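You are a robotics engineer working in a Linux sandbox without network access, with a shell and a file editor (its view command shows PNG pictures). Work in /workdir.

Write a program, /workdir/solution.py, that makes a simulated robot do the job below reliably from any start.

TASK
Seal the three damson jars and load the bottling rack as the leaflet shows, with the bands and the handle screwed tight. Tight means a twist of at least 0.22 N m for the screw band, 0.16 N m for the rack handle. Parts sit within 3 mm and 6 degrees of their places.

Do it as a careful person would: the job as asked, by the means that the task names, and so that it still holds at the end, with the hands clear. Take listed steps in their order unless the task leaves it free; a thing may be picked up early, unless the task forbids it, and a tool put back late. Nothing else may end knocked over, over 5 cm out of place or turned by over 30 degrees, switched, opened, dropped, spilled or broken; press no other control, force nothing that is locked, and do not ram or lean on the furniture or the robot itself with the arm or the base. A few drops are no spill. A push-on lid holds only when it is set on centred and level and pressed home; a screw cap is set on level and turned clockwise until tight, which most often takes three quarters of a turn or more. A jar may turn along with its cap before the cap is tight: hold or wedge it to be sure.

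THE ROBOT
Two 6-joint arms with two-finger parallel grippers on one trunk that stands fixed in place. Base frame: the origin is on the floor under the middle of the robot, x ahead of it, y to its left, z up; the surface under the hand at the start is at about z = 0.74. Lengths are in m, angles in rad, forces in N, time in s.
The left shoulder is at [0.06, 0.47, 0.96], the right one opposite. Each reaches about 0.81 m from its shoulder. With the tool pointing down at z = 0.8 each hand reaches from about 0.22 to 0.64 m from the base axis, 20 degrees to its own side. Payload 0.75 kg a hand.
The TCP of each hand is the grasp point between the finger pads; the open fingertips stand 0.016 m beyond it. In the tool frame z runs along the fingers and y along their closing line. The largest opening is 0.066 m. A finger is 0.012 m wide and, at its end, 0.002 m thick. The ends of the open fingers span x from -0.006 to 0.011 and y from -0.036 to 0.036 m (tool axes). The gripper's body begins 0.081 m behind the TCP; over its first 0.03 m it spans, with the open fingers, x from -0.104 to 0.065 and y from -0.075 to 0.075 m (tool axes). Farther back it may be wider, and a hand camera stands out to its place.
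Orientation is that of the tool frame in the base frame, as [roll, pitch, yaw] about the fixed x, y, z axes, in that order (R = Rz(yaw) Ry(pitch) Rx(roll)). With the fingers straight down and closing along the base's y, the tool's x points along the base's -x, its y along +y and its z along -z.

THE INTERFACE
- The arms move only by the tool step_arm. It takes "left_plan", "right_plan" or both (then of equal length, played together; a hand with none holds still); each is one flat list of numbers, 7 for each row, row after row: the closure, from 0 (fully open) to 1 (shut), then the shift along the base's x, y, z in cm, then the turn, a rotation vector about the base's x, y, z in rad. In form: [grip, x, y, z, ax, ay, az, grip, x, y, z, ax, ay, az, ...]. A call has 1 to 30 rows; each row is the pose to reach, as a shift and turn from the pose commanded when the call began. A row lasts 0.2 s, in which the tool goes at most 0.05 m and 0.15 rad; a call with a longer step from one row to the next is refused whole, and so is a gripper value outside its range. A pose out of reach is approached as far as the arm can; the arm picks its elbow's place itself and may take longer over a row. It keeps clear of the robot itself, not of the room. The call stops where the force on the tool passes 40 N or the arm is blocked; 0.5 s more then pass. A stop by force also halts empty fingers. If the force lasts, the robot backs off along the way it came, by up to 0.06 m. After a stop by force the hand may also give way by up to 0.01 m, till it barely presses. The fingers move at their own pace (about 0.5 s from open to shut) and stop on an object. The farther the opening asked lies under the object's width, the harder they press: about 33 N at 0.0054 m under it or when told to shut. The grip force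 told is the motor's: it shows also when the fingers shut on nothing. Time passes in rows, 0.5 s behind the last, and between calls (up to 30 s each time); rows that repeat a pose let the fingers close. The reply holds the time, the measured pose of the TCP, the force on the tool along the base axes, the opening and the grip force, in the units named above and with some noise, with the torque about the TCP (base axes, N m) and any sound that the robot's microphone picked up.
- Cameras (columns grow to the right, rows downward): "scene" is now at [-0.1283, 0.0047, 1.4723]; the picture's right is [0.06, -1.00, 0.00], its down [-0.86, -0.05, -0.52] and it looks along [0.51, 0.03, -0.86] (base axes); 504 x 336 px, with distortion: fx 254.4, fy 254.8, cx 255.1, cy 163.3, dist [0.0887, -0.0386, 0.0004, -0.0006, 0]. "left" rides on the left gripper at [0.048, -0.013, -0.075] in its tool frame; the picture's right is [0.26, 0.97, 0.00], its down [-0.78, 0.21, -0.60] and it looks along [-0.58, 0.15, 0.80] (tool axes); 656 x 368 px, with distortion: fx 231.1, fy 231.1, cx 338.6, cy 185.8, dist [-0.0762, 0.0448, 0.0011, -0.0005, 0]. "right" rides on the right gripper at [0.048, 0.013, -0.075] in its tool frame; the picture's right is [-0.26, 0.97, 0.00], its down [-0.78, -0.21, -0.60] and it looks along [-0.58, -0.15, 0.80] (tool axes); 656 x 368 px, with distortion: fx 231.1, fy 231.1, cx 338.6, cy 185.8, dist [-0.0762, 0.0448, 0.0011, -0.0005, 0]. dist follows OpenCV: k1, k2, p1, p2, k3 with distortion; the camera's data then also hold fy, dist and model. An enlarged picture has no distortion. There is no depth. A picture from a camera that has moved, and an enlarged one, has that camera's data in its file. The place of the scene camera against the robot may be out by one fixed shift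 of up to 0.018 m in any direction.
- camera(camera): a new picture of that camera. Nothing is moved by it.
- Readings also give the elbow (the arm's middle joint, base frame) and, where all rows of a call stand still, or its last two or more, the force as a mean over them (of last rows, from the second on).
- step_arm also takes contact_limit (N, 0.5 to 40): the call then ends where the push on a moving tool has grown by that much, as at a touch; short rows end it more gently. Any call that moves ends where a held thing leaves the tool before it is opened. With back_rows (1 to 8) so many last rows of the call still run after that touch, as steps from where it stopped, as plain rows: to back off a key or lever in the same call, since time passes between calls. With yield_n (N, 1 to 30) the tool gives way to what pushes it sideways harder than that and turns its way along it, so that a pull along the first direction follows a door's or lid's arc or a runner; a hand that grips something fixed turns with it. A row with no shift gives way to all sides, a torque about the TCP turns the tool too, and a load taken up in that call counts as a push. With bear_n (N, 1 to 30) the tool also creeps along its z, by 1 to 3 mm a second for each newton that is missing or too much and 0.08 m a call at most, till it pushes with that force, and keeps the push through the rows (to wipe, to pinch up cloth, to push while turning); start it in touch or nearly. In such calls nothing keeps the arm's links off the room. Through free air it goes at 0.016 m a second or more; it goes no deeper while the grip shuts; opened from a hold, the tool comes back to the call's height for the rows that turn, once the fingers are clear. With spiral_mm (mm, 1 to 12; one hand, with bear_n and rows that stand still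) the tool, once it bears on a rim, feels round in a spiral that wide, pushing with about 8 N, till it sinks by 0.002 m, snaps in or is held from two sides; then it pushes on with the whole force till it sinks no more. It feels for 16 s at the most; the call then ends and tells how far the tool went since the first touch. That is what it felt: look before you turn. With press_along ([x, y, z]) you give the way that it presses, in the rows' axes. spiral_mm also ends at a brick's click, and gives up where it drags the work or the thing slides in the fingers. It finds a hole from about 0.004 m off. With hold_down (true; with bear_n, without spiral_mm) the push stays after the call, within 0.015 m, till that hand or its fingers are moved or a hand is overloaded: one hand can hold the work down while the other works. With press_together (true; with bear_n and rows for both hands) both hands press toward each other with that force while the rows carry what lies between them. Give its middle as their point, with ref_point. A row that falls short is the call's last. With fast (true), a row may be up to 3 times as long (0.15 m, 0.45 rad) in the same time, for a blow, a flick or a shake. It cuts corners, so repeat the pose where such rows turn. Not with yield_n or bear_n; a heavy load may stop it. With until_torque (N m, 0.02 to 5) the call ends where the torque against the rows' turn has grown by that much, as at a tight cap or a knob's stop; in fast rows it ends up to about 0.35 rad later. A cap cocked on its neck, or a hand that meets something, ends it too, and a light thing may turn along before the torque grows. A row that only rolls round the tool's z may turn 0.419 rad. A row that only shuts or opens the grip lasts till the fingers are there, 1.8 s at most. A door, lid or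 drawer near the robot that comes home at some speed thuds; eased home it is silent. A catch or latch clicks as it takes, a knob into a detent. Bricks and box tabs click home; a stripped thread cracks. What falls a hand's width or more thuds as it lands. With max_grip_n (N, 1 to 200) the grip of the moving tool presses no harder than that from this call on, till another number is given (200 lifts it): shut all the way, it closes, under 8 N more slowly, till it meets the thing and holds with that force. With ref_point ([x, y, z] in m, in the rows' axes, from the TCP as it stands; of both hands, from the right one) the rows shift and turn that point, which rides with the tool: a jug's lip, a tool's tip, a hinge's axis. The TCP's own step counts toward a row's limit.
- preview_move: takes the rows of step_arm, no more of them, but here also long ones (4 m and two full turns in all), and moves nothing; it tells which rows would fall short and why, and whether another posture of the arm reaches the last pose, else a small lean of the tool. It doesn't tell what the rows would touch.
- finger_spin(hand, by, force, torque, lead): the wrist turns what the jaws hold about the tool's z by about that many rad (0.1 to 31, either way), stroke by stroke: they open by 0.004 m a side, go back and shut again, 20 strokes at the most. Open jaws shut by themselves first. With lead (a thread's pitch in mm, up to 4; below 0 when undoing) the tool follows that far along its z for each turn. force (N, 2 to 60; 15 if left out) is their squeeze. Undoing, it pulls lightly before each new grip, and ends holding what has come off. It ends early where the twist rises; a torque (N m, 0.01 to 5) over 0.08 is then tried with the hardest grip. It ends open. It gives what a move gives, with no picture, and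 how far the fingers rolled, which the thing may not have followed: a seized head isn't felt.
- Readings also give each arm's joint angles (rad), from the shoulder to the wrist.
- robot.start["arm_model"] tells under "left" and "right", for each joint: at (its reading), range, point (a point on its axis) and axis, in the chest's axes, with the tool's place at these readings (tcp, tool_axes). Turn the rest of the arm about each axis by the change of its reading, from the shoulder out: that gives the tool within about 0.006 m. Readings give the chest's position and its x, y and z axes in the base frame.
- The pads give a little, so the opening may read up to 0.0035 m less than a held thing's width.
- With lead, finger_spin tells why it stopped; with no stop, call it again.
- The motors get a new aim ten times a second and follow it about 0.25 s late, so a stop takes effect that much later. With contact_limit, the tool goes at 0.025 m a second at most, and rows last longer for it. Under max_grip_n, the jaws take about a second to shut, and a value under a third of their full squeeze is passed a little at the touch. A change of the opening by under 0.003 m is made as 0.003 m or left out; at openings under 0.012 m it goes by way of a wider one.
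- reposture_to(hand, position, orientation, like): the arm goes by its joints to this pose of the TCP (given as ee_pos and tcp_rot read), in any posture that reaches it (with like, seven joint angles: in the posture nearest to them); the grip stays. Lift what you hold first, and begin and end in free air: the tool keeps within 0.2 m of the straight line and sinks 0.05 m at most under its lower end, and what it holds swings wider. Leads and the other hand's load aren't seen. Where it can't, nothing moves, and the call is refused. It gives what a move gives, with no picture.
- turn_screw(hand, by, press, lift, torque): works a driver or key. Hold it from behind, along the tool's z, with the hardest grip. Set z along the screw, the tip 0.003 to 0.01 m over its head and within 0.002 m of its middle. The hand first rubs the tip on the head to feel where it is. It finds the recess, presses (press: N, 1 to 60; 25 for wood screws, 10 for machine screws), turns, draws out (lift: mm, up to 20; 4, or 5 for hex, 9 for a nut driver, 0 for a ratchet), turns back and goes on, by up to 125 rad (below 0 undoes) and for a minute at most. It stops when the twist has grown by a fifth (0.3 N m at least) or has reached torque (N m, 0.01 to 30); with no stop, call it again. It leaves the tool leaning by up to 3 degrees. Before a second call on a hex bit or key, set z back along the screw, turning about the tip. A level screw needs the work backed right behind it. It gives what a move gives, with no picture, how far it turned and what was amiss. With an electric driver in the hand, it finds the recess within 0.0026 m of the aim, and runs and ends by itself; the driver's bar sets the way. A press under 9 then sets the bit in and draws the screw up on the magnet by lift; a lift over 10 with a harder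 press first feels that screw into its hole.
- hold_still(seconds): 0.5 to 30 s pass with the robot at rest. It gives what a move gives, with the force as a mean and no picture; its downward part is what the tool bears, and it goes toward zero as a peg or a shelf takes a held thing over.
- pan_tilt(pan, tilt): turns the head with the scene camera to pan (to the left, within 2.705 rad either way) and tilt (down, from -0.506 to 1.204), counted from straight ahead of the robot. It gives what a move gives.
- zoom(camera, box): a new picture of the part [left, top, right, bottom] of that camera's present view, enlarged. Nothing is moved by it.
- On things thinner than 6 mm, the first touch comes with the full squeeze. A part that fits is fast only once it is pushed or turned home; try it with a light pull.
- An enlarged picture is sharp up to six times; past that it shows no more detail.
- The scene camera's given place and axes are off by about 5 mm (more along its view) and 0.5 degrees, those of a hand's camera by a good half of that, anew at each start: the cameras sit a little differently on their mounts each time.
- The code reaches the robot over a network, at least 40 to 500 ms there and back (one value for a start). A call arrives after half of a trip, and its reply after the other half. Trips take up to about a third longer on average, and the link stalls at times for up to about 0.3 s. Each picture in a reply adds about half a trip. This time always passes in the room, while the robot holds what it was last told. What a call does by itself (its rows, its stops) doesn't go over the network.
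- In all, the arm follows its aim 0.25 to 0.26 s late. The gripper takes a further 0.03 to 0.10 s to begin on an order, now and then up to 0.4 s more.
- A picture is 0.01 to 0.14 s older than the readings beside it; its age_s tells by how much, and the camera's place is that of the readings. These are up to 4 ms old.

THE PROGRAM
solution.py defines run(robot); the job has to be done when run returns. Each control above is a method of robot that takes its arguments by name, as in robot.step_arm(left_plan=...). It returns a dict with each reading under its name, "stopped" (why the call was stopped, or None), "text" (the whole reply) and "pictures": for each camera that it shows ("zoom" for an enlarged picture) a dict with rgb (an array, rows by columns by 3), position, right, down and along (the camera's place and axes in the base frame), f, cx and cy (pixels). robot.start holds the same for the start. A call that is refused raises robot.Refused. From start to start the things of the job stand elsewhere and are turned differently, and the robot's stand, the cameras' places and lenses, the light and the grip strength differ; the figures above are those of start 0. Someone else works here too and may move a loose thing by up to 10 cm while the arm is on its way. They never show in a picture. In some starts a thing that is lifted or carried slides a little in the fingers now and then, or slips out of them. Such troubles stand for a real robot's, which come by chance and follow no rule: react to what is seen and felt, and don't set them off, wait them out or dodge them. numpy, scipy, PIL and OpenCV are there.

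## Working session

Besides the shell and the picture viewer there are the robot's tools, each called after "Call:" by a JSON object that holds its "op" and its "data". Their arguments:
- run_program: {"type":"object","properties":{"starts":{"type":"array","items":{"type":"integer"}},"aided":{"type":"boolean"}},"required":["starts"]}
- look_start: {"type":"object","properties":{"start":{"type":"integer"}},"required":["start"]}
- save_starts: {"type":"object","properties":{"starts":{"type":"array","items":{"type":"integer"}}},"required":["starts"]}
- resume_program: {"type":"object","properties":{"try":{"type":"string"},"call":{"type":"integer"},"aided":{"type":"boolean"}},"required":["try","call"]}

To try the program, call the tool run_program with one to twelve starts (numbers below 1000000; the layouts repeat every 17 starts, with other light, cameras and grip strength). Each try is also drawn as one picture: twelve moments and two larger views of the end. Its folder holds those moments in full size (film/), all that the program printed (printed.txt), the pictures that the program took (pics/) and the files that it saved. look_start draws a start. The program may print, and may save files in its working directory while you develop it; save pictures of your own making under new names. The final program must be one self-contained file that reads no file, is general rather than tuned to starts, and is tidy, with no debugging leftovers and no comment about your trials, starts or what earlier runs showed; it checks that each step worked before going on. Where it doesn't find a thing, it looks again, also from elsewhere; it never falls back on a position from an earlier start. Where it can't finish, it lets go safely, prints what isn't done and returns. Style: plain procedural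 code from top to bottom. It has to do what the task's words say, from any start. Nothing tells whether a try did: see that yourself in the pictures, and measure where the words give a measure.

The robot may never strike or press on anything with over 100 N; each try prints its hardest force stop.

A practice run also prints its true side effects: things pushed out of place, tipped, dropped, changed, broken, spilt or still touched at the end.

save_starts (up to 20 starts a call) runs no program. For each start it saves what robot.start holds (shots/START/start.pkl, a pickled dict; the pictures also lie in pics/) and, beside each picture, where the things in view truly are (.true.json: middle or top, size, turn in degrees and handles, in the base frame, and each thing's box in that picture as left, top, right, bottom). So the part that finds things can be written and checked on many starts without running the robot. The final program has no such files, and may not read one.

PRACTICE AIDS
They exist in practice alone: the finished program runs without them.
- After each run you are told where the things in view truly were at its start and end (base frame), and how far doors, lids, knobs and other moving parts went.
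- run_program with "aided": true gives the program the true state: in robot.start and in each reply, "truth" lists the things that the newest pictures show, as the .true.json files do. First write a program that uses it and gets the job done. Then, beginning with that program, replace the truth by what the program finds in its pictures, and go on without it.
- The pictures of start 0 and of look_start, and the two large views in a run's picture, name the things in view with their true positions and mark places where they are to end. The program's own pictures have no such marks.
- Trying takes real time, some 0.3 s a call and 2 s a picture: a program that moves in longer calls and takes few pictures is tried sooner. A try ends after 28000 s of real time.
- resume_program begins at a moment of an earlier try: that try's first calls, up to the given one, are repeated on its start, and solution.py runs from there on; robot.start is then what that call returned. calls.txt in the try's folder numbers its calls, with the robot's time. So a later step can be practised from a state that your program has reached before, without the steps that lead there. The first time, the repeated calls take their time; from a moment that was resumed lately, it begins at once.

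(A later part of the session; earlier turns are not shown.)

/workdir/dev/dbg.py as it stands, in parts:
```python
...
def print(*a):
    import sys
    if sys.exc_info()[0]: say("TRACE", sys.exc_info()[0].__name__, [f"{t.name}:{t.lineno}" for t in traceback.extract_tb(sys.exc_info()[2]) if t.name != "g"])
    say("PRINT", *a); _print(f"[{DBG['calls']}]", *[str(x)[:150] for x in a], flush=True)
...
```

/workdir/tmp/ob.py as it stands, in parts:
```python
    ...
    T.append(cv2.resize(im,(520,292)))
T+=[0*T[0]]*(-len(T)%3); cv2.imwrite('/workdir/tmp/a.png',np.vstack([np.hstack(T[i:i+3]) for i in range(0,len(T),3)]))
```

Call:
{"op": "run_program", "data": {"starts": [238,239,240,241,242,243,244,245]}}

```text
start 238: the program ran to its end; ended at 2233 s after 1124 calls; force stops 0; side effects: none; picture: runs/058_start238/film.png
truly, at the start (base frame, m): bottling rack middle [0.381, 0.033, 0.757], turned -87.0 degrees; damson jar middle [0.3, 0.225, 0.786], turned -71.0 degrees; rubber ring middle [0.44, -0.219, 0.759], turned -88.0 degrees; glass lid middle [0.327, -0.197, 0.745], turned 22.0 degrees; damson jar middle [0.549, -0.091, 0.786], turned -31.0 degrees; rubber ring middle [0.444, -0.304, 0.759], turned -88.0 degrees; glass lid middle [0.308, -0.326, 0.745], turned -114.0 degrees; damson jar middle [0.463, 0.206, 0.786], turned 41.0 degrees; rubber ring middle [0.446, -0.389, 0.759], turned -88.0 degrees; glass lid middle [0.637, -0.36, 0.745], turned 142.0 degrees; bottling thermometer middle [0.285, -0.191, 0.757], turned 74.0 degrees; screw band middle [0.449, 0.353, 0.751], turned -97.0 degrees; screw band middle [0.578, 0.274, 0.751], turned 77.0 degrees; screw band middle [0.578, 0.089, 0.751], turned -175.0 degrees;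 rack handle middle [0.362, -0.271, 0.756], turned 177.0 degrees; ring rest middle [0.443, -0.304, 0.749], turned -88.0 degrees
truly, at the end (base frame, m): bottling rack middle [0.372, 0.04, 0.757], turned -88.0 degrees; damson jar middle [0.337, 0.097, 0.79], turned -162.0 degrees; rubber ring middle [0.437, 0.042, 0.829], turned -157.0 degrees; glass lid middle [0.438, 0.043, 0.836], turned -74.0 degrees; damson jar middle [0.341, -0.018, 0.79], turned -47.0 degrees; rubber ring middle [0.337, 0.097, 0.829], turned 132.0 degrees; glass lid middle [0.341, -0.018, 0.836], turned 84.0 degrees; damson jar middle [0.438, 0.043, 0.79], turned 61.0 degrees; rubber ring middle [0.341, -0.018, 0.829], turned -163.0 degrees; glass lid middle [0.337, 0.096, 0.836], turned 98.0 degrees; bottling thermometer middle [0.372, 0.041, 0.859], turned 141.0 degrees; screw band middle [0.337, 0.097, 0.831], turned 48.0 degrees; screw band middle [0.341, -0.018, 0.831], turned -126.0 degrees; screw band middle [0.438, 0.043, 0.831], turned 70.0 degrees; rack handle middle [0.372, 0.04, 0.828], turned 63.0 degrees; ring rest middle [0.442, -0.304, 0.749], turned -88.0 degrees
Trying again: the right arm was stopped: stopped in row 9 (right hand): the held thing left the tool; the commanded pose is now the measured one.
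The rack is loaded. Twists (N m): handle 0.28, band 0.39, band 0.36, band 0.40.

start 239: the program ran to its end; ended at 2393 s after 1208 calls; force stops 0; side effects: none; picture: runs/058_start239/film.png
truly, at the start (base frame, m): bottling rack middle [0.444, -0.022, 0.757], turned -94.0 degrees; damson jar middle [0.405, 0.176, 0.786], turned -22.0 degrees; rubber ring middle [0.461, -0.271, 0.759], turned -80.0 degrees; glass lid middle [0.365, -0.521, 0.745], turned 113.0 degrees; damson jar middle [0.618, -0.049, 0.786], turned 34.0 degrees; rubber ring middle [0.475, -0.355, 0.759], turned -81.0 degrees; glass lid middle [0.32, -0.217, 0.745], turned 130.0 degrees; damson jar middle [0.504, 0.227, 0.786], turned -133.0 degrees; rubber ring middle [0.491, -0.437, 0.759], turned -77.0 degrees; glass lid middle [0.326, -0.366, 0.745], turned 92.0 degrees; bottling thermometer middle [0.374, -0.377, 0.752], turned -57.0 degrees; screw band middle [0.301, 0.446, 0.751], turned -70.0 degrees; screw band middle [0.374, 0.282, 0.751], turned 77.0 degrees; screw band middle [0.606, 0.241, 0.751], turned 137.0 degrees; rack handle middle [0.57, -0.43, 0.756], turned 35.0 degrees; ring rest middle [0.475, -0.355, 0.749], turned -80.0 degrees
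truly, at the end (base frame, m): bottling rack middle [0.441, -0.024, 0.757], turned -95.0 degrees; damson jar middle [0.506, -0.029, 0.79], turned 171.0 degrees; glass lid middle [0.412, 0.035, 0.836], turned -151.0 degrees; damson jar middle [0.404, -0.077, 0.79], turned 16.0 degrees; glass lid middle [0.403, -0.077, 0.836], turned -27.0 degrees; damson jar middle [0.412, 0.035, 0.79], turned 128.0 degrees; glass lid middle [0.505, -0.028, 0.836], turned 145.0 degrees; bottling thermometer middle [0.442, -0.023, 0.859], turned 122.0 degrees; screw band middle [0.412, 0.035, 0.831], turned -54.0 degrees; screw band middle [0.506, -0.029, 0.831], turned 140.0 degrees; screw band middle [0.404, -0.077, 0.831], turned -92.0 degrees; rack handle middle [0.441, -0.024, 0.828], turned -151.0 degrees; ring rest middle [0.475, -0.355, 0.749], turned -80.0 degrees; peg block middle [0.575, -0.287, 0.775], turned -80.0 degrees
The rack is loaded. Twists (N m): handle 0.36, band 0.43, band 0.59, band 0.46.

start 240: the program ran to its end; ended at 2206 s after 1014 calls; force stops 0; side effects: none; picture: runs/058_start240/film.png
truly, at the start (base frame, m): bottling rack middle [0.42, 0.093, 0.757], turned 69.0 degrees; damson jar middle [0.42, 0.501, 0.786], turned -88.0 degrees; rubber ring middle [0.498, -0.141, 0.759], turned -90.0 degrees; glass lid middle [0.403, -0.407, 0.745], turned -18.0 degrees; damson jar middle [0.613, 0.006, 0.786], turned 137.0 degrees; rubber ring middle [0.498, -0.226, 0.759], turned -90.0 degrees; glass lid middle [0.356, -0.185, 0.745], turned 112.0 degrees; damson jar middle [0.402, 0.323, 0.786], turned 2.0 degrees; rubber ring middle [0.498, -0.311, 0.759], turned -90.0 degrees; glass lid middle [0.69, -0.333, 0.745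], turned 59.0 degrees; bottling thermometer middle [0.403, -0.117, 0.789], turned 177.0 degrees; screw band middle [0.326, 0.439, 0.751], turned -93.0 degrees; screw band middle [0.669, 0.386, 0.751], turned -111.0 degrees; screw band middle [0.542, 0.313, 0.751], turned -23.0 degrees; rack handle middle [0.431, -0.152, 0.756], turned -28.0 degrees; ring rest middle [0.498, -0.226, 0.749], turned -90.0 degrees
truly, at the end (base frame, m): bottling rack middle [0.417, 0.094, 0.757], turned 69.0 degrees; damson jar middle [0.355, 0.118, 0.79], turned 155.0 degrees; rubber ring middle [0.428, 0.03, 0.829], turned -177.0 degrees; glass lid middle [0.466, 0.136, 0.836], turned -35.0 degrees; damson jar middle [0.428, 0.031, 0.79], turned 66.0 degrees; rubber ring middle [0.356, 0.118, 0.829], turned -44.0 degrees; glass lid middle [0.428, 0.03, 0.836], turned 145.0 degrees; damson jar middle [0.467, 0.136, 0.79], turned -27.0 degrees; rubber ring middle [0.467, 0.136, 0.829], turned -165.0 degrees; glass lid middle [0.355, 0.118, 0.836], turned 62.0 degrees; bottling thermometer middle [0.417, 0.094, 0.859], turned 79.0 degrees; screw band middle [0.355, 0.118, 0.831], turned 69.0 degrees; screw band middle [0.428, 0.031, 0.831], turned 51.0 degrees; screw band middle [0.467, 0.136, 0.831], turned 151.0 degrees; rack handle middle [0.417, 0.094, 0.828], turned -15.0 degrees; ring rest middle [0.498, -0.226, 0.749], turned -90.0 degrees
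The rack is loaded. Twists (N m): handle 0.40, band 0.44, band 0.41, band 0.50.

start 241: the program ran to its end; ended at 2492 s after 1253 calls; force stops 0; side effects: none; picture: runs/058_start241/film.png
truly, at the start (base frame, m): bottling rack middle [0.497, 0.093, 0.757], turned -91.0 degrees; damson jar middle [0.426, 0.261, 0.786], turned 64.0 degrees; rubber ring middle [0.499, -0.113, 0.759], turned -81.0 degrees; glass lid middle [0.414, -0.112, 0.745], turned -163.0 degrees; damson jar middle [0.616, 0.269, 0.786], turned 88.0 degrees; rubber ring middle [0.513, -0.197, 0.759], turned -81.0 degrees; glass lid middle [0.371, -0.207, 0.745], turned 165.0 degrees; damson jar middle [0.541, 0.559, 0.786], turned -156.0 degrees; rubber ring middle [0.525, -0.283, 0.759], turned -86.0 degrees; glass lid middle [0.359, -0.293, 0.745], turned -27.0 degrees; bottling thermometer middle [0.556, 0.085, 0.793], turned -138.0 degrees; screw band middle [0.394, 0.515, 0.751], turned 92.0 degrees; screw band middle [0.696, 0.484, 0.751], turned 11.0 degrees; screw band middle [0.373, 0.393, 0.751], turned -65.0 degrees; rack handle middle [0.438, -0.334, 0.756], turned 19.0 degrees; ring rest middle [0.513, -0.197, 0.749], turned -81.0 degrees
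truly, at the end (base frame, m): bottling rack middle [0.492, 0.096, 0.757], turned -92.0 degrees; damson jar middle [0.462, 0.154, 0.79], turned 11.0 degrees; glass lid middle [0.557, 0.092, 0.836], turned 131.0 degrees; damson jar middle [0.557, 0.093, 0.79], turned -4.0 degrees; glass lid middle [0.462, 0.154, 0.836], turned 148.0 degrees; damson jar middle [0.457, 0.041, 0.79], turned 149.0 degrees; glass lid middle [0.457, 0.041, 0.836], turned -173.0 degrees; bottling thermometer middle [0.492, 0.096, 0.859], turned 18.0 degrees; screw band middle [0.462, 0.154, 0.831], turned -17.0 degrees; screw band middle [0.557, 0.093, 0.831], turned 152.0 degrees; screw band middle [0.457, 0.041, 0.831], turned -137.0 degrees; rack handle middle [0.492, 0.096, 0.828], turned -135.0 degrees
The rack is loaded. Twists (N m): handle 0.37, band 0.48, band 0.48, band 0.42.

start 242: the program ran to its end; ended at 2132 s after 1028 calls; force stops 0; side effects: none; picture: runs/058_start242/film.png
truly, at the start (base frame, m): bottling rack middle [0.308, 0.125, 0.757], turned -89.0 degrees; damson jar middle [0.234, 0.395, 0.786], turned -18.0 degrees; rubber ring middle [0.357, -0.051, 0.759], turned -92.0 degrees; glass lid middle [0.467, 0.032, 0.745], turned -79.0 degrees; damson jar middle [0.535, 0.28, 0.786], turned -166.0 degrees; rubber ring middle [0.354, -0.136, 0.759], turned -92.0 degrees; glass lid middle [0.26, -0.182, 0.745], turned 77.0 degrees; damson jar middle [0.501, 0.438, 0.786], turned 82.0 degrees; rubber ring middle [0.351, -0.221, 0.759], turned -92.0 degrees; glass lid middle [0.342, -0.348, 0.745], turned 8.0 degrees; bottling thermometer middle [0.513, 0.082, 0.753], turned 36.0 degrees; screw band middle [0.423, 0.336, 0.751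], turned 137.0 degrees; screw band middle [0.357, 0.501, 0.751], turned -81.0 degrees; screw band middle [0.315, 0.623, 0.751], turned 89.0 degrees; rack handle middle [0.325, -0.164, 0.764], turned 34.0 degrees; ring rest middle [0.354, -0.136, 0.749], turned -92.0 degrees
truly, at the end (base frame, m): bottling rack middle [0.309, 0.123, 0.757], turned -89.0 degrees; damson jar middle [0.277, 0.179, 0.79], turned -71.0 degrees; rubber ring middle [0.374, 0.124, 0.829], turned -80.0 degrees; glass lid middle [0.276, 0.179, 0.836], turned -104.0 degrees; damson jar middle [0.374, 0.124, 0.79], turned 148.0 degrees; rubber ring middle [0.276, 0.066, 0.829], turned 174.0 degrees; glass lid middle [0.276, 0.066, 0.836], turned -65.0 degrees; damson jar middle [0.277, 0.066, 0.79], turned -27.0 degrees; rubber ring middle [0.277, 0.18, 0.829], turned -135.0 degrees; glass lid middle [0.375, 0.124, 0.836], turned 144.0 degrees; bottling thermometer middle [0.31, 0.122, 0.859], turned -21.0 degrees; screw band middle [0.277, 0.066, 0.831], turned -70.0 degrees; screw band middle [0.277, 0.179, 0.831], turned 146.0 degrees; screw band middle [0.374, 0.124, 0.831], turned -111.0 degrees; rack handle middle [0.309, 0.123, 0.828], turned 122.0 degrees
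The rack is loaded. Twists (N m): handle 0.34, band 0.41, band 0.47, band 0.49.

start 243: the program ran to its end; ended at 2132 s after 982 calls; force stops 0; side effects: none; picture: runs/058_start243/film.png
truly, at the start (base frame, m): bottling rack middle [0.38, 0.111, 0.757], turned 3.0 degrees; damson jar middle [0.324, 0.297, 0.786], turned -104.0 degrees; rubber ring middle [0.451, -0.161, 0.759], turned -82.0 degrees; glass lid middle [0.581, 0.18, 0.745], turned 84.0 degrees; damson jar middle [0.548, 0.062, 0.786], turned 120.0 degrees; rubber ring middle [0.526, -0.232, 0.763], turned -2.0 degrees; glass lid middle [0.306, -0.091, 0.745], turned 70.0 degrees; damson jar middle [0.45, 0.516, 0.786], turned -170.0 degrees; rubber ring middle [0.474, -0.329, 0.759], turned -82.0 degrees; glass lid middle [0.338, -0.34, 0.745], turned -70.0 degrees; bottling thermometer middle [0.537, -0.176, 0.752], turned -16.0 degrees; screw band middle [0.543, 0.27, 0.751], turned 93.0 degrees; screw band middle [0.355, 0.417, 0.751], turned -2.0 degrees; screw band middle [0.464, 0.374, 0.751], turned -82.0 degrees; rack handle middle [0.542, -0.06, 0.756], turned -85.0 degrees; ring rest middle [0.462, -0.245, 0.749], turned -82.0 degrees
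truly, at the end (base frame, m): bottling rack middle [0.373, 0.117, 0.757], turned 2.0 degrees; damson jar middle [0.372, 0.182, 0.79], turned 174.0 degrees; rubber ring middle [0.318, 0.082, 0.829], turned -160.0 degrees; glass lid middle [0.372, 0.182, 0.836], turned -12.0 degrees; damson jar middle [0.432, 0.086, 0.79], turned 39.0 degrees; rubber ring middle [0.372, 0.183, 0.829], turned 137.0 degrees; glass lid middle [0.432, 0.086, 0.836], turned 33.0 degrees; damson jar middle [0.318, 0.082, 0.79], turned 60.0 degrees; rubber ring middle [0.432, 0.086, 0.829], turned -15.0 degrees; glass lid middle [0.319, 0.081, 0.836], turned 144.0 degrees; bottling thermometer middle [0.373, 0.117, 0.859], turned -25.0 degrees; screw band middle [0.432, 0.086, 0.831], turned -85.0 degrees; screw band middle [0.318, 0.082, 0.831], turned 129.0 degrees; screw band middle [0.372, 0.182, 0.831], turned 86.0 degrees; rack handle middle [0.373, 0.117, 0.828], turned -91.0 degrees; ring rest middle [0.462, -0.245, 0.749], turned -82.0 degrees
The rack is loaded. Twists (N m): handle 0.36, band 0.43, band 0.48, band 0.53.

start 244: the program ran to its end; ended at 2226 s after 1119 calls; force stops 0; side effects: none; picture: runs/058_start244/film.png
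truly, at the start (base frame, m): bottling rack middle [0.4, 0.04, 0.757], turned -90.0 degrees; damson jar middle [0.383, 0.217, 0.786], turned 174.0 degrees; rubber ring middle [0.425, -0.165, 0.759], turned -90.0 degrees; glass lid middle [0.336, -0.108, 0.745], turned -93.0 degrees; damson jar middle [0.463, 0.194, 0.786], turned -1.0 degrees; rubber ring middle [0.425, -0.25, 0.761], turned -92.0 degrees; glass lid middle [0.317, -0.191, 0.745], turned -154.0 degrees; damson jar middle [0.563, 0.087, 0.786], turned -42.0 degrees; rubber ring middle [0.425, -0.335, 0.759], turned -90.0 degrees; glass lid middle [0.547, -0.373, 0.745], turned -175.0 degrees; bottling thermometer middle [0.429, -0.25, 0.765], turned 104.0 degrees; screw band middle [0.414, 0.381, 0.751], turned 6.0 degrees; screw band middle [0.533, 0.383, 0.751], turned 87.0 degrees; screw band middle [0.248, 0.245, 0.751], turned 0.0 degrees; rack handle middle [0.561, -0.219, 0.768], turned -100.0 degrees; ring rest middle [0.425, -0.25, 0.749], turned -90.0 degrees
truly, at the end (base frame, m): bottling rack middle [0.396, 0.044, 0.757], turned -91.0 degrees; damson jar middle [0.463, 0.043, 0.79], turned 38.0 degrees; rubber ring middle [0.361, -0.012, 0.829], turned -138.0 degrees; glass lid middle [0.363, 0.101, 0.836], turned -8.0 degrees; damson jar middle [0.364, 0.102, 0.79], turned 147.0 degrees; rubber ring middle [0.464, 0.042, 0.829], turned -21.0 degrees; glass lid middle [0.464, 0.042, 0.836], turned 67.0 degrees; damson jar middle [0.361, -0.012, 0.79], turned -44.0 degrees; rubber ring middle [0.363, 0.101, 0.829], turned -153.0 degrees; glass lid middle [0.361, -0.011, 0.836], turned -178.0 degrees; bottling thermometer middle [0.396, 0.045, 0.859], turned -171.0 degrees; screw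 band middle [0.364, 0.102, 0.831], turned 10.0 degrees; screw band middle [0.361, -0.012, 0.831], turned -148.0 degrees; screw band middle [0.463, 0.043, 0.831], turned -24.0 degrees; rack handle middle [0.396, 0.044, 0.828], turned -77.0 degrees; ring rest middle [0.425, -0.25, 0.749], turned -90.0 degrees
Trying again: the jar is not where it was.
Trying again: the jar cannot be reached.
Trying again: the thermometer is not where it was.
The rack is loaded. Twists (N m): handle 0.36, band 0.46, band 0.37, band 0.46.

start 245: the program ran to its end; ended at 2612 s after 1058 calls; force stops 0; side effects: none; picture: runs/058_start245/film.png
truly, at the start (base frame, m): bottling rack middle [0.444, 0.119, 0.757], turned 91.0 degrees; damson jar middle [0.615, 0.222, 0.786], turned 53.0 degrees; rubber ring middle [0.43, -0.049, 0.759], turned -87.0 degrees; glass lid middle [0.292, -0.106, 0.745], turned 147.0 degrees; damson jar middle [0.453, 0.567, 0.786], turned -3.0 degrees; rubber ring middle [0.435, -0.134, 0.759], turned -87.0 degrees; glass lid middle [0.434, -0.368, 0.745], turned -85.0 degrees; damson jar middle [0.482, 0.44, 0.786], turned 81.0 degrees; rubber ring middle [0.44, -0.219, 0.759], turned -87.0 degrees; glass lid middle [0.65, -0.284, 0.745], turned -12.0 degrees; bottling thermometer middle [0.558, -0.072, 0.762], turned 142.0 degrees; screw band middle [0.397, 0.482, 0.751], turned 173.0 degrees; screw band middle [0.312, 0.296, 0.751], turned 19.0 degrees; screw band middle [0.595, 0.478, 0.751], turned -83.0 degrees; rack handle middle [0.653, -0.113, 0.756], turned 25.0 degrees; ring rest middle [0.435, -0.134, 0.749], turned -87.0 degrees
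truly, at the end (base frame, m): bottling rack middle [0.443, 0.119, 0.757], turned 90.0 degrees; damson jar middle [0.476, 0.176, 0.79], turned -30.0 degrees; rubber ring middle [0.477, 0.176, 0.829], turned -94.0 degrees; glass lid middle [0.476, 0.176, 0.836], turned 157.0 degrees; damson jar middle [0.378, 0.119, 0.79], turned 82.0 degrees; rubber ring middle [0.476, 0.062, 0.829], turned 147.0 degrees; glass lid middle [0.475, 0.062, 0.836], turned -19.0 degrees; damson jar middle [0.476, 0.062, 0.79], turned -92.0 degrees; rubber ring middle [0.378, 0.119, 0.829], turned -180.0 degrees; glass lid middle [0.378, 0.119, 0.836], turned 150.0 degrees; bottling thermometer middle [0.444, 0.119, 0.859], turned 174.0 degrees; screw band middle [0.378, 0.119, 0.831], turned 170.0 degrees; screw band middle [0.476, 0.062, 0.831], turned 91.0 degrees; screw band middle [0.476, 0.176, 0.831], turned 93.0 degrees; rack handle middle [0.443, 0.119, 0.828], turned -63.0 degrees
Trying again: the jar is not where it was.
Trying again: the handle cannot be reached.
The rack is loaded. Twists (N m): handle 0.36, band 0.50, band 0.35, band 0.37.
```

```bash
cd /workdir; ls runs/058_start241 runs/058_start241/film | head -40; python3 - <<'E'
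import cv2,numpy as np
ims=[]
for s in (238,239,241):
    im=cv2.imread(f'/workdir/runs/058_start{s}/film.png'); print(im.shape); ims.append(im)
E
```

```text
runs/058_start241:
calls.txt
film
film.png
pics
printed.txt
solution.py

runs/058_start241/film:
00_0s.png
01_59s.png
02_130s.png
03_246s.png
04_398s.png
05_609s.png
06_834s.png
07_1083s.png
08_1332s.png
09_1640s.png
10_2023s.png
11_2492s.png
(1000, 1280, 3)
(1000, 1280, 3)
(1000, 1280, 3)
```

View /workdir/runs/058_start241/film.png

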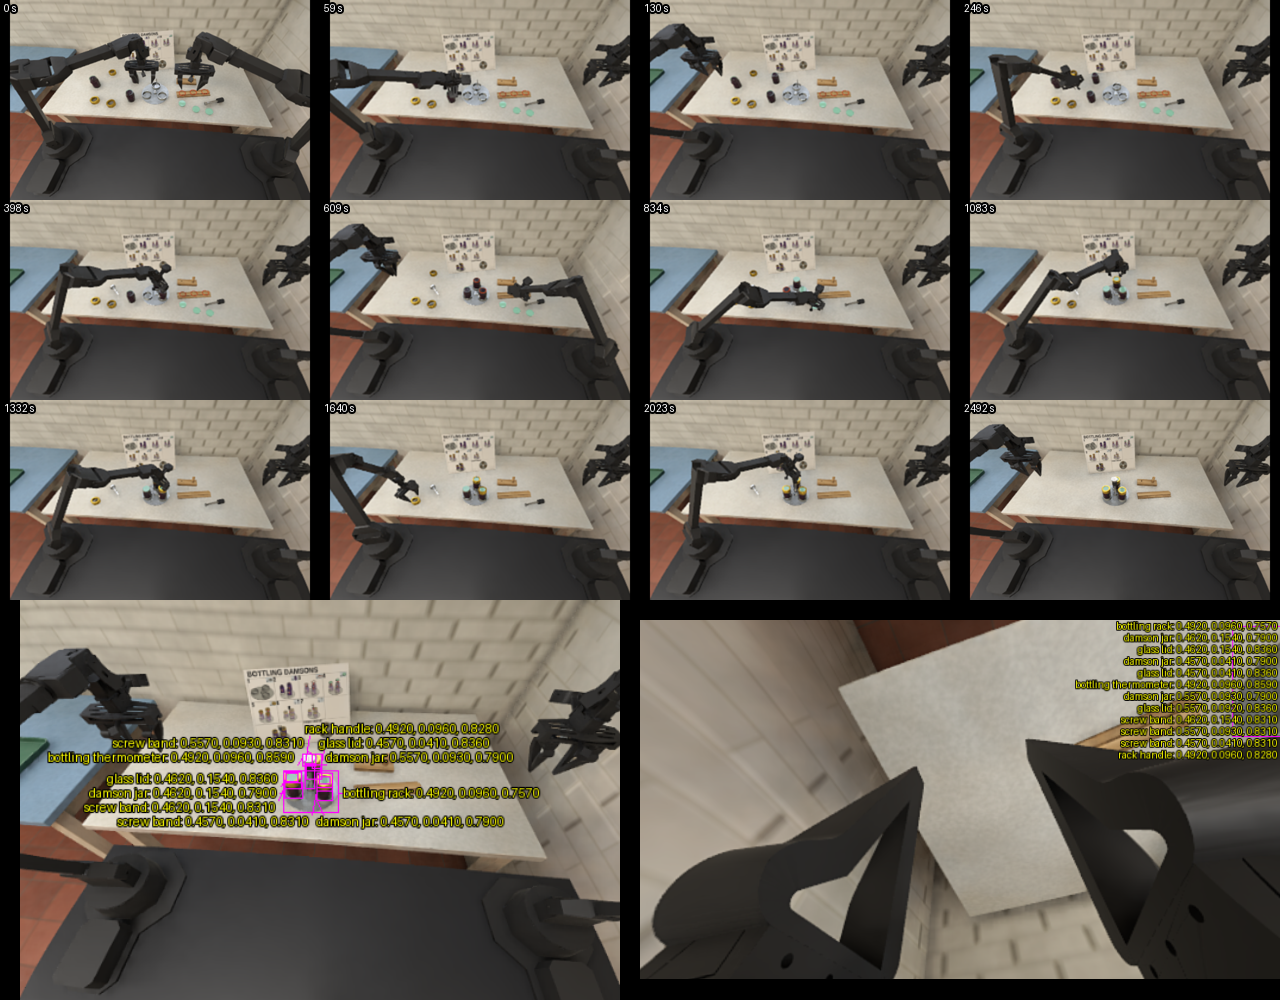

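```bash
cd /workdir; ls runs/058_start239/film; grep -n "left the tool" runs/058_start238/calls.txt | cut -c1-160; python3 - <<'E'
import cv2,numpy as np,glob
ims=[]
for s,ks in ((239,(4,5,6,11)),(241,(5,6,7,11)),(238,(2,3,4,11))):
    fs=sorted(glob.glob(f'/workdir/runs/058_start{s}/film/*.png')); row=[]
    for k in ks:
        im=cv2.imread(fs[k]); h,w=im.shape[:2]; c=im[int(h*.22):int(h*.62),int(w*.33):int(w*.8)]; c=cv2.resize(c,(400,228),interpolation=cv2.INTER_CUBIC); cv2.putText(c,f'{s} '+fs[k].split('_')[-1][:-4],(3,14),0,0.5,(0,0,200),1); row.append(c)
    ims.append(np.hstack(row))
cv2.imwrite('/workdir/tmp/a.png',np.vstack(ims))
E
head -5 runs/058_start238/calls.txt | cut -c1-200
```

```text
00_0s.png
01_65s.png
02_133s.png
03_243s.png
04_380s.png
05_577s.png
06_882s.png
07_1089s.png
08_1348s.png
09_1661s.png
10_2044s.png
11_2393s.png
1 0.8 s reposture_to
2 1.6 s reposture_to
3 2.8 s pan_tilt
4 8.4 s step_arm
5 11.2 s step_arm
```

View /workdir/tmp/a.png

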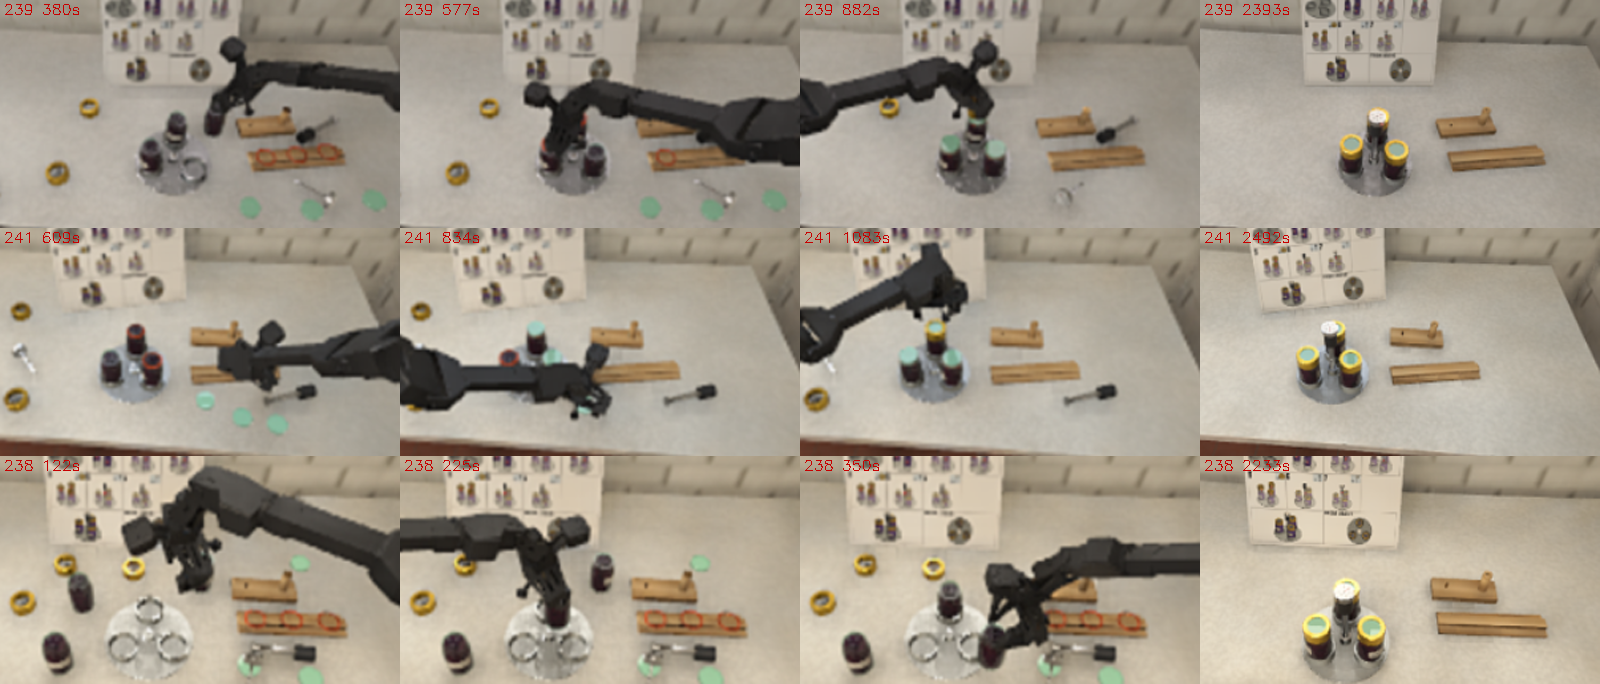

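Call:
{"op": "run_program", "data": {"starts": [246,247,248,249,250,251,252,253]}}

```text
start 246: the program ran to its end; ended at 2591 s after 1315 calls; force stops 0; side effects: none; picture: runs/059_start246/film.png
truly, at the start (base frame, m): bottling rack middle [0.373, -0.029, 0.757], turned -96.0 degrees; damson jar middle [0.578, 0.202, 0.786], turned 71.0 degrees; rubber ring middle [0.509, -0.22, 0.759], turned -90.0 degrees; glass lid middle [0.386, -0.336, 0.745], turned 178.0 degrees; damson jar middle [0.371, 0.208, 0.786], turned -15.0 degrees; rubber ring middle [0.509, -0.305, 0.759], turned -90.0 degrees; glass lid middle [0.284, -0.206, 0.745], turned -162.0 degrees; damson jar middle [0.644, 0.058, 0.786], turned 86.0 degrees; rubber ring middle [0.51, -0.39, 0.759], turned -90.0 degrees; glass lid middle [0.704, -0.369, 0.745], turned -108.0 degrees; bottling thermometer middle [0.382, -0.315, 0.758], turned 20.0 degrees; screw band middle [0.337, 0.332, 0.751], turned 166.0 degrees; screw band middle [0.516, 0.328, 0.751], turned -114.0 degrees; screw band middle [0.48, 0.23, 0.751], turned -50.0 degrees; rack handle middle [0.536, 0.087, 0.756], turned -109.0 degrees; ring rest middle [0.509, -0.305, 0.749], turned -90.0 degrees
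truly, at the end (base frame, m): bottling rack middle [0.371, -0.034, 0.757], turned -97.0 degrees; damson jar middle [0.435, -0.042, 0.79], turned 31.0 degrees; rubber ring middle [0.344, 0.025, 0.829], turned 110.0 degrees; glass lid middle [0.345, 0.025, 0.836], turned 26.0 degrees; damson jar middle [0.345, 0.025, 0.79], turned -150.0 degrees; glass lid middle [0.331, -0.089, 0.836], turned 166.0 degrees; damson jar middle [0.331, -0.088, 0.79], turned -12.0 degrees; glass lid middle [0.435, -0.043, 0.836], turned -151.0 degrees; bottling thermometer middle [0.371, -0.034, 0.859], turned -163.0 degrees; screw band middle [0.435, -0.042, 0.831], turned -147.0 degrees; screw band middle [0.331, -0.088, 0.831], turned -35.0 degrees; screw band middle [0.345, 0.025, 0.831], turned 62.0 degrees; rack handle middle [0.371, -0.034, 0.828], turned 164.0 degrees; ring rest middle [0.509, -0.305, 0.749], turned -90.0 degrees
Trying again: the right arm was stopped: stopped in row 7 (right hand): the held thing left the tool; the commanded pose is now the measured one.
The rack is loaded. Twists (N m): handle 0.36, band 0.43, band 0.36, band 0.36.

start 247: the program ran to its end; ended at 3137 s after 1708 calls; force stops 0; side effects: none; picture: runs/059_start247/film.png
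truly, at the start (base frame, m): bottling rack middle [0.449, 0.02, 0.757], turned -91.0 degrees; damson jar middle [0.553, 0.204, 0.786], turned -48.0 degrees; rubber ring middle [0.482, -0.229, 0.759], turned -88.0 degrees; glass lid middle [0.302, -0.362, 0.745], turned 124.0 degrees; damson jar middle [0.438, 0.334, 0.786], turned -65.0 degrees; rubber ring middle [0.484, -0.314, 0.759], turned -88.0 degrees; glass lid middle [0.724, -0.266, 0.745], turned -39.0 degrees; damson jar middle [0.351, 0.179, 0.786], turned -90.0 degrees; rubber ring middle [0.513, -0.385, 0.765], turned -77.0 degrees; glass lid middle [0.328, -0.246, 0.745], turned 34.0 degrees; bottling thermometer middle [0.436, -0.407, 0.793], turned 43.0 degrees; screw band middle [0.56, 0.339, 0.751], turned 72.0 degrees; screw band middle [0.491, 0.477, 0.751], turned -109.0 degrees; screw band middle [0.44, 0.187, 0.751], turned -121.0 degrees; rack handle middle [0.559, -0.397, 0.756], turned -155.0 degrees; ring rest middle [0.484, -0.314, 0.749], turned -88.0 degrees
truly, at the end (base frame, m): bottling rack middle [0.44, 0.021, 0.757], turned -95.0 degrees; damson jar middle [0.505, 0.014, 0.79], turned 127.0 degrees; rubber ring middle [0.505, 0.014, 0.829], turned 167.0 degrees; glass lid middle [0.402, -0.034, 0.836], turned -59.0 degrees; damson jar middle [0.401, -0.033, 0.79], turned -98.0 degrees; glass lid middle [0.413, 0.081, 0.836], turned -78.0 degrees; damson jar middle [0.412, 0.081, 0.79], turned -145.0 degrees; glass lid middle [0.506, 0.014, 0.836], turned 85.0 degrees; bottling thermometer middle [0.44, 0.021, 0.859], turned 76.0 degrees; screw band middle [0.401, -0.033, 0.831], turned -101.0 degrees; screw band middle [0.505, 0.014, 0.831], turned -20.0 degrees; screw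 band middle [0.412, 0.081, 0.831], turned 80.0 degrees; rack handle middle [0.44, 0.021, 0.828], turned -165.0 degrees; ring rest middle [0.484, -0.314, 0.749], turned -88.0 degrees
Trying again: the band does not get tight.
Trying again: the right arm was stopped: out of reach.
Trying again: the right arm was stopped: out of reach.
Trying again: the right arm was stopped: out of reach.
Trying again: the right arm was stopped: out of reach.
The rack is loaded. Twists (N m): handle 0.37, band 0.32, band 0.41, band 0.40.

start 248: the program ran to its end; ended at 2163 s after 1021 calls; force stops 0; side effects: none; picture: runs/059_start248/film.png
truly, at the start (base frame, m): bottling rack middle [0.351, 0.141, 0.757], turned -91.0 degrees; damson jar middle [0.27, 0.305, 0.786], turned -128.0 degrees; rubber ring middle [0.355, -0.051, 0.759], turned -90.0 degrees; glass lid middle [0.261, -0.078, 0.745], turned -132.0 degrees; damson jar middle [0.538, 0.172, 0.786], turned 25.0 degrees; rubber ring middle [0.354, -0.136, 0.759], turned -90.0 degrees; glass lid middle [0.65, -0.128, 0.745], turned -58.0 degrees; damson jar middle [0.285, 0.456, 0.786], turned -89.0 degrees; rubber ring middle [0.354, -0.221, 0.759], turned -90.0 degrees; glass lid middle [0.312, -0.379, 0.745], turned -99.0 degrees; bottling thermometer middle [0.563, 0.061, 0.762], turned -155.0 degrees; screw band middle [0.26, 0.585, 0.751], turned -161.0 degrees; screw band middle [0.39, 0.507, 0.751], turned -36.0 degrees; screw band middle [0.4, 0.364, 0.751], turned -74.0 degrees; rack handle middle [0.43, -0.265, 0.756], turned 163.0 degrees; ring rest middle [0.354, -0.136, 0.749], turned -90.0 degrees
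truly, at the end (base frame, m): bottling rack middle [0.352, 0.143, 0.757], turned -91.0 degrees; damson jar middle [0.318, 0.087, 0.79], turned 16.0 degrees; rubber ring middle [0.418, 0.142, 0.829], turned -117.0 degrees; glass lid middle [0.322, 0.2, 0.836], turned -28.0 degrees; damson jar middle [0.418, 0.142, 0.79], turned -33.0 degrees; rubber ring middle [0.322, 0.2, 0.829], turned 10.0 degrees; glass lid middle [0.418, 0.142, 0.836], turned -117.0 degrees; damson jar middle [0.321, 0.2, 0.79], turned -166.0 degrees; rubber ring middle [0.317, 0.087, 0.829], turned 37.0 degrees; glass lid middle [0.317, 0.086, 0.836], turned -2.0 degrees; bottling thermometer middle [0.353, 0.142, 0.859], turned 129.0 degrees; screw band middle [0.418, 0.142, 0.831], turned 169.0 degrees; screw band middle [0.321, 0.2, 0.831], turned 136.0 degrees; screw band middle [0.318, 0.087, 0.831], turned -38.0 degrees; rack handle middle [0.352, 0.143, 0.828], turned 39.0 degrees
Trying again: the left arm was stopped: stopped in row 6 (left hand): the held thing left the tool; the commanded pose is now the measured one.
The rack is loaded. Twists (N m): handle 0.38, band 0.35, band 0.37, band 0.42.

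start 249: the program ran to its end; ended at 2259 s after 1055 calls; force stops 0; side effects: none; picture: runs/059_start249/film.png
truly, at the start (base frame, m): bottling rack middle [0.387, 0.113, 0.757], turned -93.0 degrees; damson jar middle [0.601, 0.182, 0.786], turned -32.0 degrees; rubber ring middle [0.451, -0.088, 0.759], turned -93.0 degrees; glass lid middle [0.29, -0.067, 0.745], turned 9.0 degrees; damson jar middle [0.451, 0.433, 0.786], turned 66.0 degrees; rubber ring middle [0.447, -0.173, 0.759], turned -93.0 degrees; glass lid middle [0.349, -0.159, 0.745], turned -85.0 degrees; damson jar middle [0.286, 0.551, 0.786], turned -101.0 degrees; rubber ring middle [0.442, -0.257, 0.759], turned -93.0 degrees; glass lid middle [0.335, -0.283, 0.745], turned -41.0 degrees; bottling thermometer middle [0.534, -0.06, 0.755], turned -34.0 degrees; screw band middle [0.48, 0.559, 0.751], turned -130.0 degrees; screw band middle [0.36, 0.321, 0.751], turned 135.0 degrees; screw band middle [0.517, 0.322, 0.751], turned 132.0 degrees; rack handle middle [0.628, 0.092, 0.756], turned 152.0 degrees; ring rest middle [0.447, -0.173, 0.749], turned -93.0 degrees
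truly, at the end (base frame, m): bottling rack middle [0.383, 0.114, 0.757], turned -93.0 degrees; damson jar middle [0.449, 0.11, 0.79], turned -122.0 degrees; rubber ring middle [0.354, 0.173, 0.829], turned 113.0 degrees; glass lid middle [0.448, 0.11, 0.836], turned -5.0 degrees; damson jar middle [0.355, 0.173, 0.79], turned -36.0 degrees; rubber ring middle [0.348, 0.059, 0.829], turned -146.0 degrees; glass lid middle [0.354, 0.173, 0.836], turned 114.0 degrees; damson jar middle [0.348, 0.058, 0.79], turned 126.0 degrees; rubber ring middle [0.448, 0.11, 0.829], turned -22.0 degrees; glass lid middle [0.347, 0.059, 0.836], turned 173.0 degrees; bottling thermometer middle [0.383, 0.114, 0.859], turned 70.0 degrees; screw band middle [0.355, 0.173, 0.831], turned 6.0 degrees; screw band middle [0.449, 0.11, 0.831], turned 90.0 degrees; screw band middle [0.348, 0.058, 0.831], turned -78.0 degrees; rack handle middle [0.383, 0.114, 0.828], turned 29.0 degrees
The rack is loaded. Twists (N m): handle 0.44, band 0.44, band 0.41, band 0.43.

start 250: the program ran to its end; ended at 2274 s after 1129 calls; force stops 0; side effects: none; picture: runs/059_start250/film.png
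truly, at the start (base frame, m): bottling rack middle [0.341, -0.078, 0.757], turned -91.0 degrees; damson jar middle [0.23, 0.104, 0.786], turned 105.0 degrees; rubber ring middle [0.395, -0.267, 0.759], turned -90.0 degrees; glass lid middle [0.284, -0.242, 0.745], turned 9.0 degrees; damson jar middle [0.24, 0.254, 0.786], turned -120.0 degrees; rubber ring middle [0.393, -0.352, 0.76], turned -88.0 degrees; glass lid middle [0.286, -0.34, 0.745], turned 135.0 degrees; damson jar middle [0.425, 0.352, 0.786], turned 40.0 degrees; rubber ring middle [0.394, -0.437, 0.759], turned -90.0 degrees; glass lid middle [0.233, -0.515, 0.745], turned -170.0 degrees; bottling thermometer middle [0.444, -0.354, 0.762], turned -98.0 degrees; screw band middle [0.527, 0.115, 0.751], turned 43.0 degrees; screw band middle [0.327, 0.397, 0.751], turned -103.0 degrees; screw band middle [0.514, -0.049, 0.751], turned -78.0 degrees; rack handle middle [0.347, -0.366, 0.768], turned -107.0 degrees; ring rest middle [0.394, -0.352, 0.749], turned -90.0 degrees
truly, at the end (base frame, m): bottling rack middle [0.339, -0.08, 0.757], turned -92.0 degrees; damson jar middle [0.304, -0.135, 0.79], turned -139.0 degrees; rubber ring middle [0.307, -0.022, 0.829], turned 146.0 degrees; glass lid middle [0.304, -0.135, 0.836], turned -43.0 degrees; damson jar middle [0.308, -0.023, 0.79], turned 104.0 degrees; rubber ring middle [0.404, -0.082, 0.829], turned -136.0 degrees; glass lid middle [0.308, -0.022, 0.836], turned -6.0 degrees; damson jar middle [0.404, -0.082, 0.79], turned -164.0 degrees; glass lid middle [0.404, -0.082, 0.836], turned -60.0 degrees; bottling thermometer middle [0.339, -0.081, 0.859], turned 72.0 degrees; screw band middle [0.404, -0.082, 0.831], turned 178.0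 degrees; screw band middle [0.308, -0.023, 0.831], turned -73.0 degrees; screw band middle [0.304, -0.135, 0.831], turned 115.0 degrees; rack handle middle [0.339, -0.08, 0.828], turned 21.0 degrees; ring rest middle [0.394, -0.352, 0.749], turned -90.0 degrees; peg block middle [0.52, -0.328, 0.775], turned -93.0 degrees
Trying again: the right arm was stopped: stopped in row 9 (right hand): the held thing left the tool; the commanded pose is now the measured one.
Trying again: the jar is not where it was.
Trying again: the right arm was stopped: stopped in row 7 (right hand): the held thing left the tool; the commanded pose is now the measured one.
Trying again: the right arm was stopped: stopped in row 6 (right hand): the held thing left the tool; the commanded pose is now the measured one.
The rack is loaded. Twists (N m): band 0.48, band 0.45, band 0.39, handle 0.37.

start 251: the program ran to its end; ended at 2111 s after 1012 calls; force stops 0; side effects: none; picture: runs/059_start251/film.png
truly, at the start (base frame, m): bottling rack middle [0.385, -0.037, 0.757], turned -109.0 degrees; damson jar middle [0.454, 0.173, 0.786], turned -43.0 degrees; rubber ring middle [0.484, -0.277, 0.759], turned -102.0 degrees; glass lid middle [0.73, -0.419, 0.745], turned -94.0 degrees; damson jar middle [0.493, 0.368, 0.786], turned 145.0 degrees; rubber ring middle [0.418, -0.324, 0.765], turned -80.0 degrees; glass lid middle [0.691, -0.328, 0.745], turned -54.0 degrees; damson jar middle [0.405, 0.289, 0.786], turned 91.0 degrees; rubber ring middle [0.449, -0.443, 0.759], turned -102.0 degrees; glass lid middle [0.305, -0.231, 0.745], turned -32.0 degrees; bottling thermometer middle [0.414, -0.284, 0.752], turned 63.0 degrees; screw band middle [0.637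, 0.089, 0.751], turned 45.0 degrees; screw band middle [0.353, 0.194, 0.751], turned 34.0 degrees; screw band middle [0.596, -0.002, 0.751], turned 84.0 degrees; rack handle middle [0.611, -0.113, 0.756], turned -178.0 degrees; ring rest middle [0.466, -0.36, 0.749], turned -102.0 degrees
truly, at the end (base frame, m): bottling rack middle [0.384, -0.039, 0.757], turned -110.0 degrees; damson jar middle [0.373, 0.025, 0.79], turned -92.0 degrees; rubber ring middle [0.333, -0.081, 0.829], turned -159.0 degrees; glass lid middle [0.373, 0.026, 0.836], turned -98.0 degrees; damson jar middle [0.334, -0.081, 0.79], turned 85.0 degrees; rubber ring middle [0.373, 0.026, 0.829], turned 135.0 degrees; glass lid middle [0.445, -0.06, 0.836], turned -124.0 degrees; damson jar middle [0.445, -0.061, 0.79], turned -113.0 degrees; rubber ring middle [0.445, -0.061, 0.829], turned -169.0 degrees; glass lid middle [0.333, -0.081, 0.836], turned -97.0 degrees; bottling thermometer middle [0.385, -0.038, 0.859], turned -158.0 degrees; screw band middle [0.445, -0.061, 0.831], turned -150.0 degrees; screw band middle [0.373, 0.025, 0.831], turned -154.0 degrees; screw band middle [0.334, -0.081, 0.831], turned -104.0 degrees; rack handle middle [0.384, -0.039, 0.828], turned -35.0 degrees; ring rest middle [0.466, -0.36, 0.749], turned -102.0 degrees
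Trying again: the band is not where it was.
The rack is loaded. Twists (N m): handle 0.44, band 0.41, band 0.43, band 0.47.

start 252: the program ran to its end; ended at 4012 s after 2176 calls; force stops 0; side effects: none; picture: runs/059_start252/film.png
truly, at the start (base frame, m): bottling rack middle [0.466, 0.039, 0.757], turned -83.0 degrees; damson jar middle [0.312, 0.31, 0.786], turned -163.0 degrees; rubber ring middle [0.511, -0.185, 0.767], turned -85.0 degrees; glass lid middle [0.322, -0.19, 0.745], turned -115.0 degrees; damson jar middle [0.632, 0.32, 0.786], turned 24.0 degrees; rubber ring middle [0.462, -0.274, 0.759], turned -93.0 degrees; glass lid middle [0.575, -0.37, 0.745], turned 40.0 degrees; damson jar middle [0.462, 0.231, 0.786], turned 89.0 degrees; rubber ring middle [0.458, -0.359, 0.759], turned -93.0 degrees; glass lid middle [0.337, -0.322, 0.745], turned -119.0 degrees; bottling thermometer middle [0.533, -0.189, 0.789], turned 29.0 degrees; screw band middle [0.504, 0.53, 0.751], turned -128.0 degrees; screw band middle [0.398, 0.427, 0.751], turned -173.0 degrees; screw band middle [0.648, 0.063, 0.751], turned 153.0 degrees; rack handle middle [0.316, -0.296, 0.756], turned -69.0 degrees; ring rest middle [0.462, -0.274, 0.749], turned -93.0 degrees
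truly, at the end (base frame, m): bottling rack middle [0.465, 0.04, 0.757], turned -83.0 degrees; damson jar middle [0.439, -0.02, 0.79], turned 24.0 degrees; rubber ring middle [0.53, 0.047, 0.829], turned -46.0 degrees; glass lid middle [0.425, 0.091, 0.836], turned -55.0 degrees; damson jar middle [0.53, 0.047, 0.79], turned -153.0 degrees; glass lid middle [0.44, -0.02, 0.836], turned 17.0 degrees; damson jar middle [0.426, 0.091, 0.79], turned 1.0 degrees; glass lid middle [0.531, 0.047, 0.836], turned 15.0 degrees; bottling thermometer middle [0.465, 0.041, 0.859], turned -18.0 degrees; screw band middle [0.426, 0.091, 0.831], turned -66.0 degrees; screw band middle [0.439, -0.02, 0.831], turned 102.0 degrees; screw band middle [0.53, 0.047, 0.831], turned -63.0 degrees; rack handle middle [0.465, 0.04, 0.828], turned -59.0 degrees; ring rest middle [0.461, -0.274, 0.749], turned -93.0 degrees
Trying again: the jaws have missed the jar.
Trying again: the ring cannot be put in as it lies in the fingers.
Trying again: the left arm was stopped: stopped in row 2 (left hand): the held thing left the tool; the commanded pose is now the measured one.
Trying again: the band does not get tight.
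Trying again: the fingers do not get round the band.
Trying again: the thermometer is not where it was.
The rack is loaded. Twists (N m): handle 0.31, band 0.38, band 0.37, band 0.33.

start 253: the program ran to its end; ended at 2523 s after 1286 calls; force stops 0; side effects: none; picture: runs/059_start253/film.png
truly, at the start (base frame, m): bottling rack middle [0.331, 0.103, 0.757], turned 0.0 degrees; damson jar middle [0.364, 0.29, 0.786], turned -175.0 degrees; rubber ring middle [0.393, -0.074, 0.76], turned -88.0 degrees; glass lid middle [0.241, -0.261, 0.745], turned -149.0 degrees; damson jar middle [0.514, 0.4, 0.786], turned -20.0 degrees; rubber ring middle [0.386, -0.159, 0.759], turned -90.0 degrees; glass lid middle [0.553, 0.073, 0.745], turned 17.0 degrees; damson jar middle [0.23, 0.41, 0.786], turned -64.0 degrees; rubber ring middle [0.386, -0.244, 0.759], turned -90.0 degrees; glass lid middle [0.343, -0.375, 0.745], turned -100.0 degrees; bottling thermometer middle [0.256, -0.172, 0.789], turned 82.0 degrees; screw band middle [0.276, 0.627, 0.751], turned -118.0 degrees; screw band middle [0.396, 0.385, 0.751], turned 94.0 degrees; screw band middle [0.555, 0.222, 0.751], turned -136.0 degrees; rack handle middle [0.343, -0.1, 0.765], turned -106.0 degrees; ring rest middle [0.386, -0.159, 0.749], turned -90.0 degrees
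truly, at the end (base frame, m): bottling rack middle [0.313, 0.113, 0.757], turned -2.0 degrees; damson jar middle [0.256, 0.082, 0.79], turned 105.0 degrees; rubber ring middle [0.316, 0.179, 0.829], turned -41.0 degrees; glass lid middle [0.368, 0.079, 0.836], turned 44.0 degrees; damson jar middle [0.316, 0.179, 0.79], turned -97.0 degrees; rubber ring middle [0.257, 0.081, 0.829], turned 150.0 degrees; glass lid middle [0.316, 0.179, 0.836], turned 27.0 degrees; damson jar middle [0.369, 0.078, 0.79], turned 40.0 degrees; rubber ring middle [0.368, 0.078, 0.829], turned -57.0 degrees; glass lid middle [0.256, 0.082, 0.836], turned 159.0 degrees; bottling thermometer middle [0.314, 0.113, 0.859], turned 138.0 degrees; screw band middle [0.256, 0.082, 0.831], turned -121.0 degrees; screw band middle [0.316, 0.179, 0.831], turned 174.0 degrees; screw band middle [0.369, 0.078, 0.831], turned 37.0 degrees; rack handle middle [0.313, 0.113, 0.828], turned -122.0 degrees; ring rest middle [0.386, -0.159, 0.749], turned -90.0 degrees
Trying again: the band does not go into its place.
Trying again: the handle is not where it was.
Trying again: the thermometer is not where it was.
The rack is loaded. Twists (N m): band 0.48, band 0.42, band 0.47, handle 0.40.
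```

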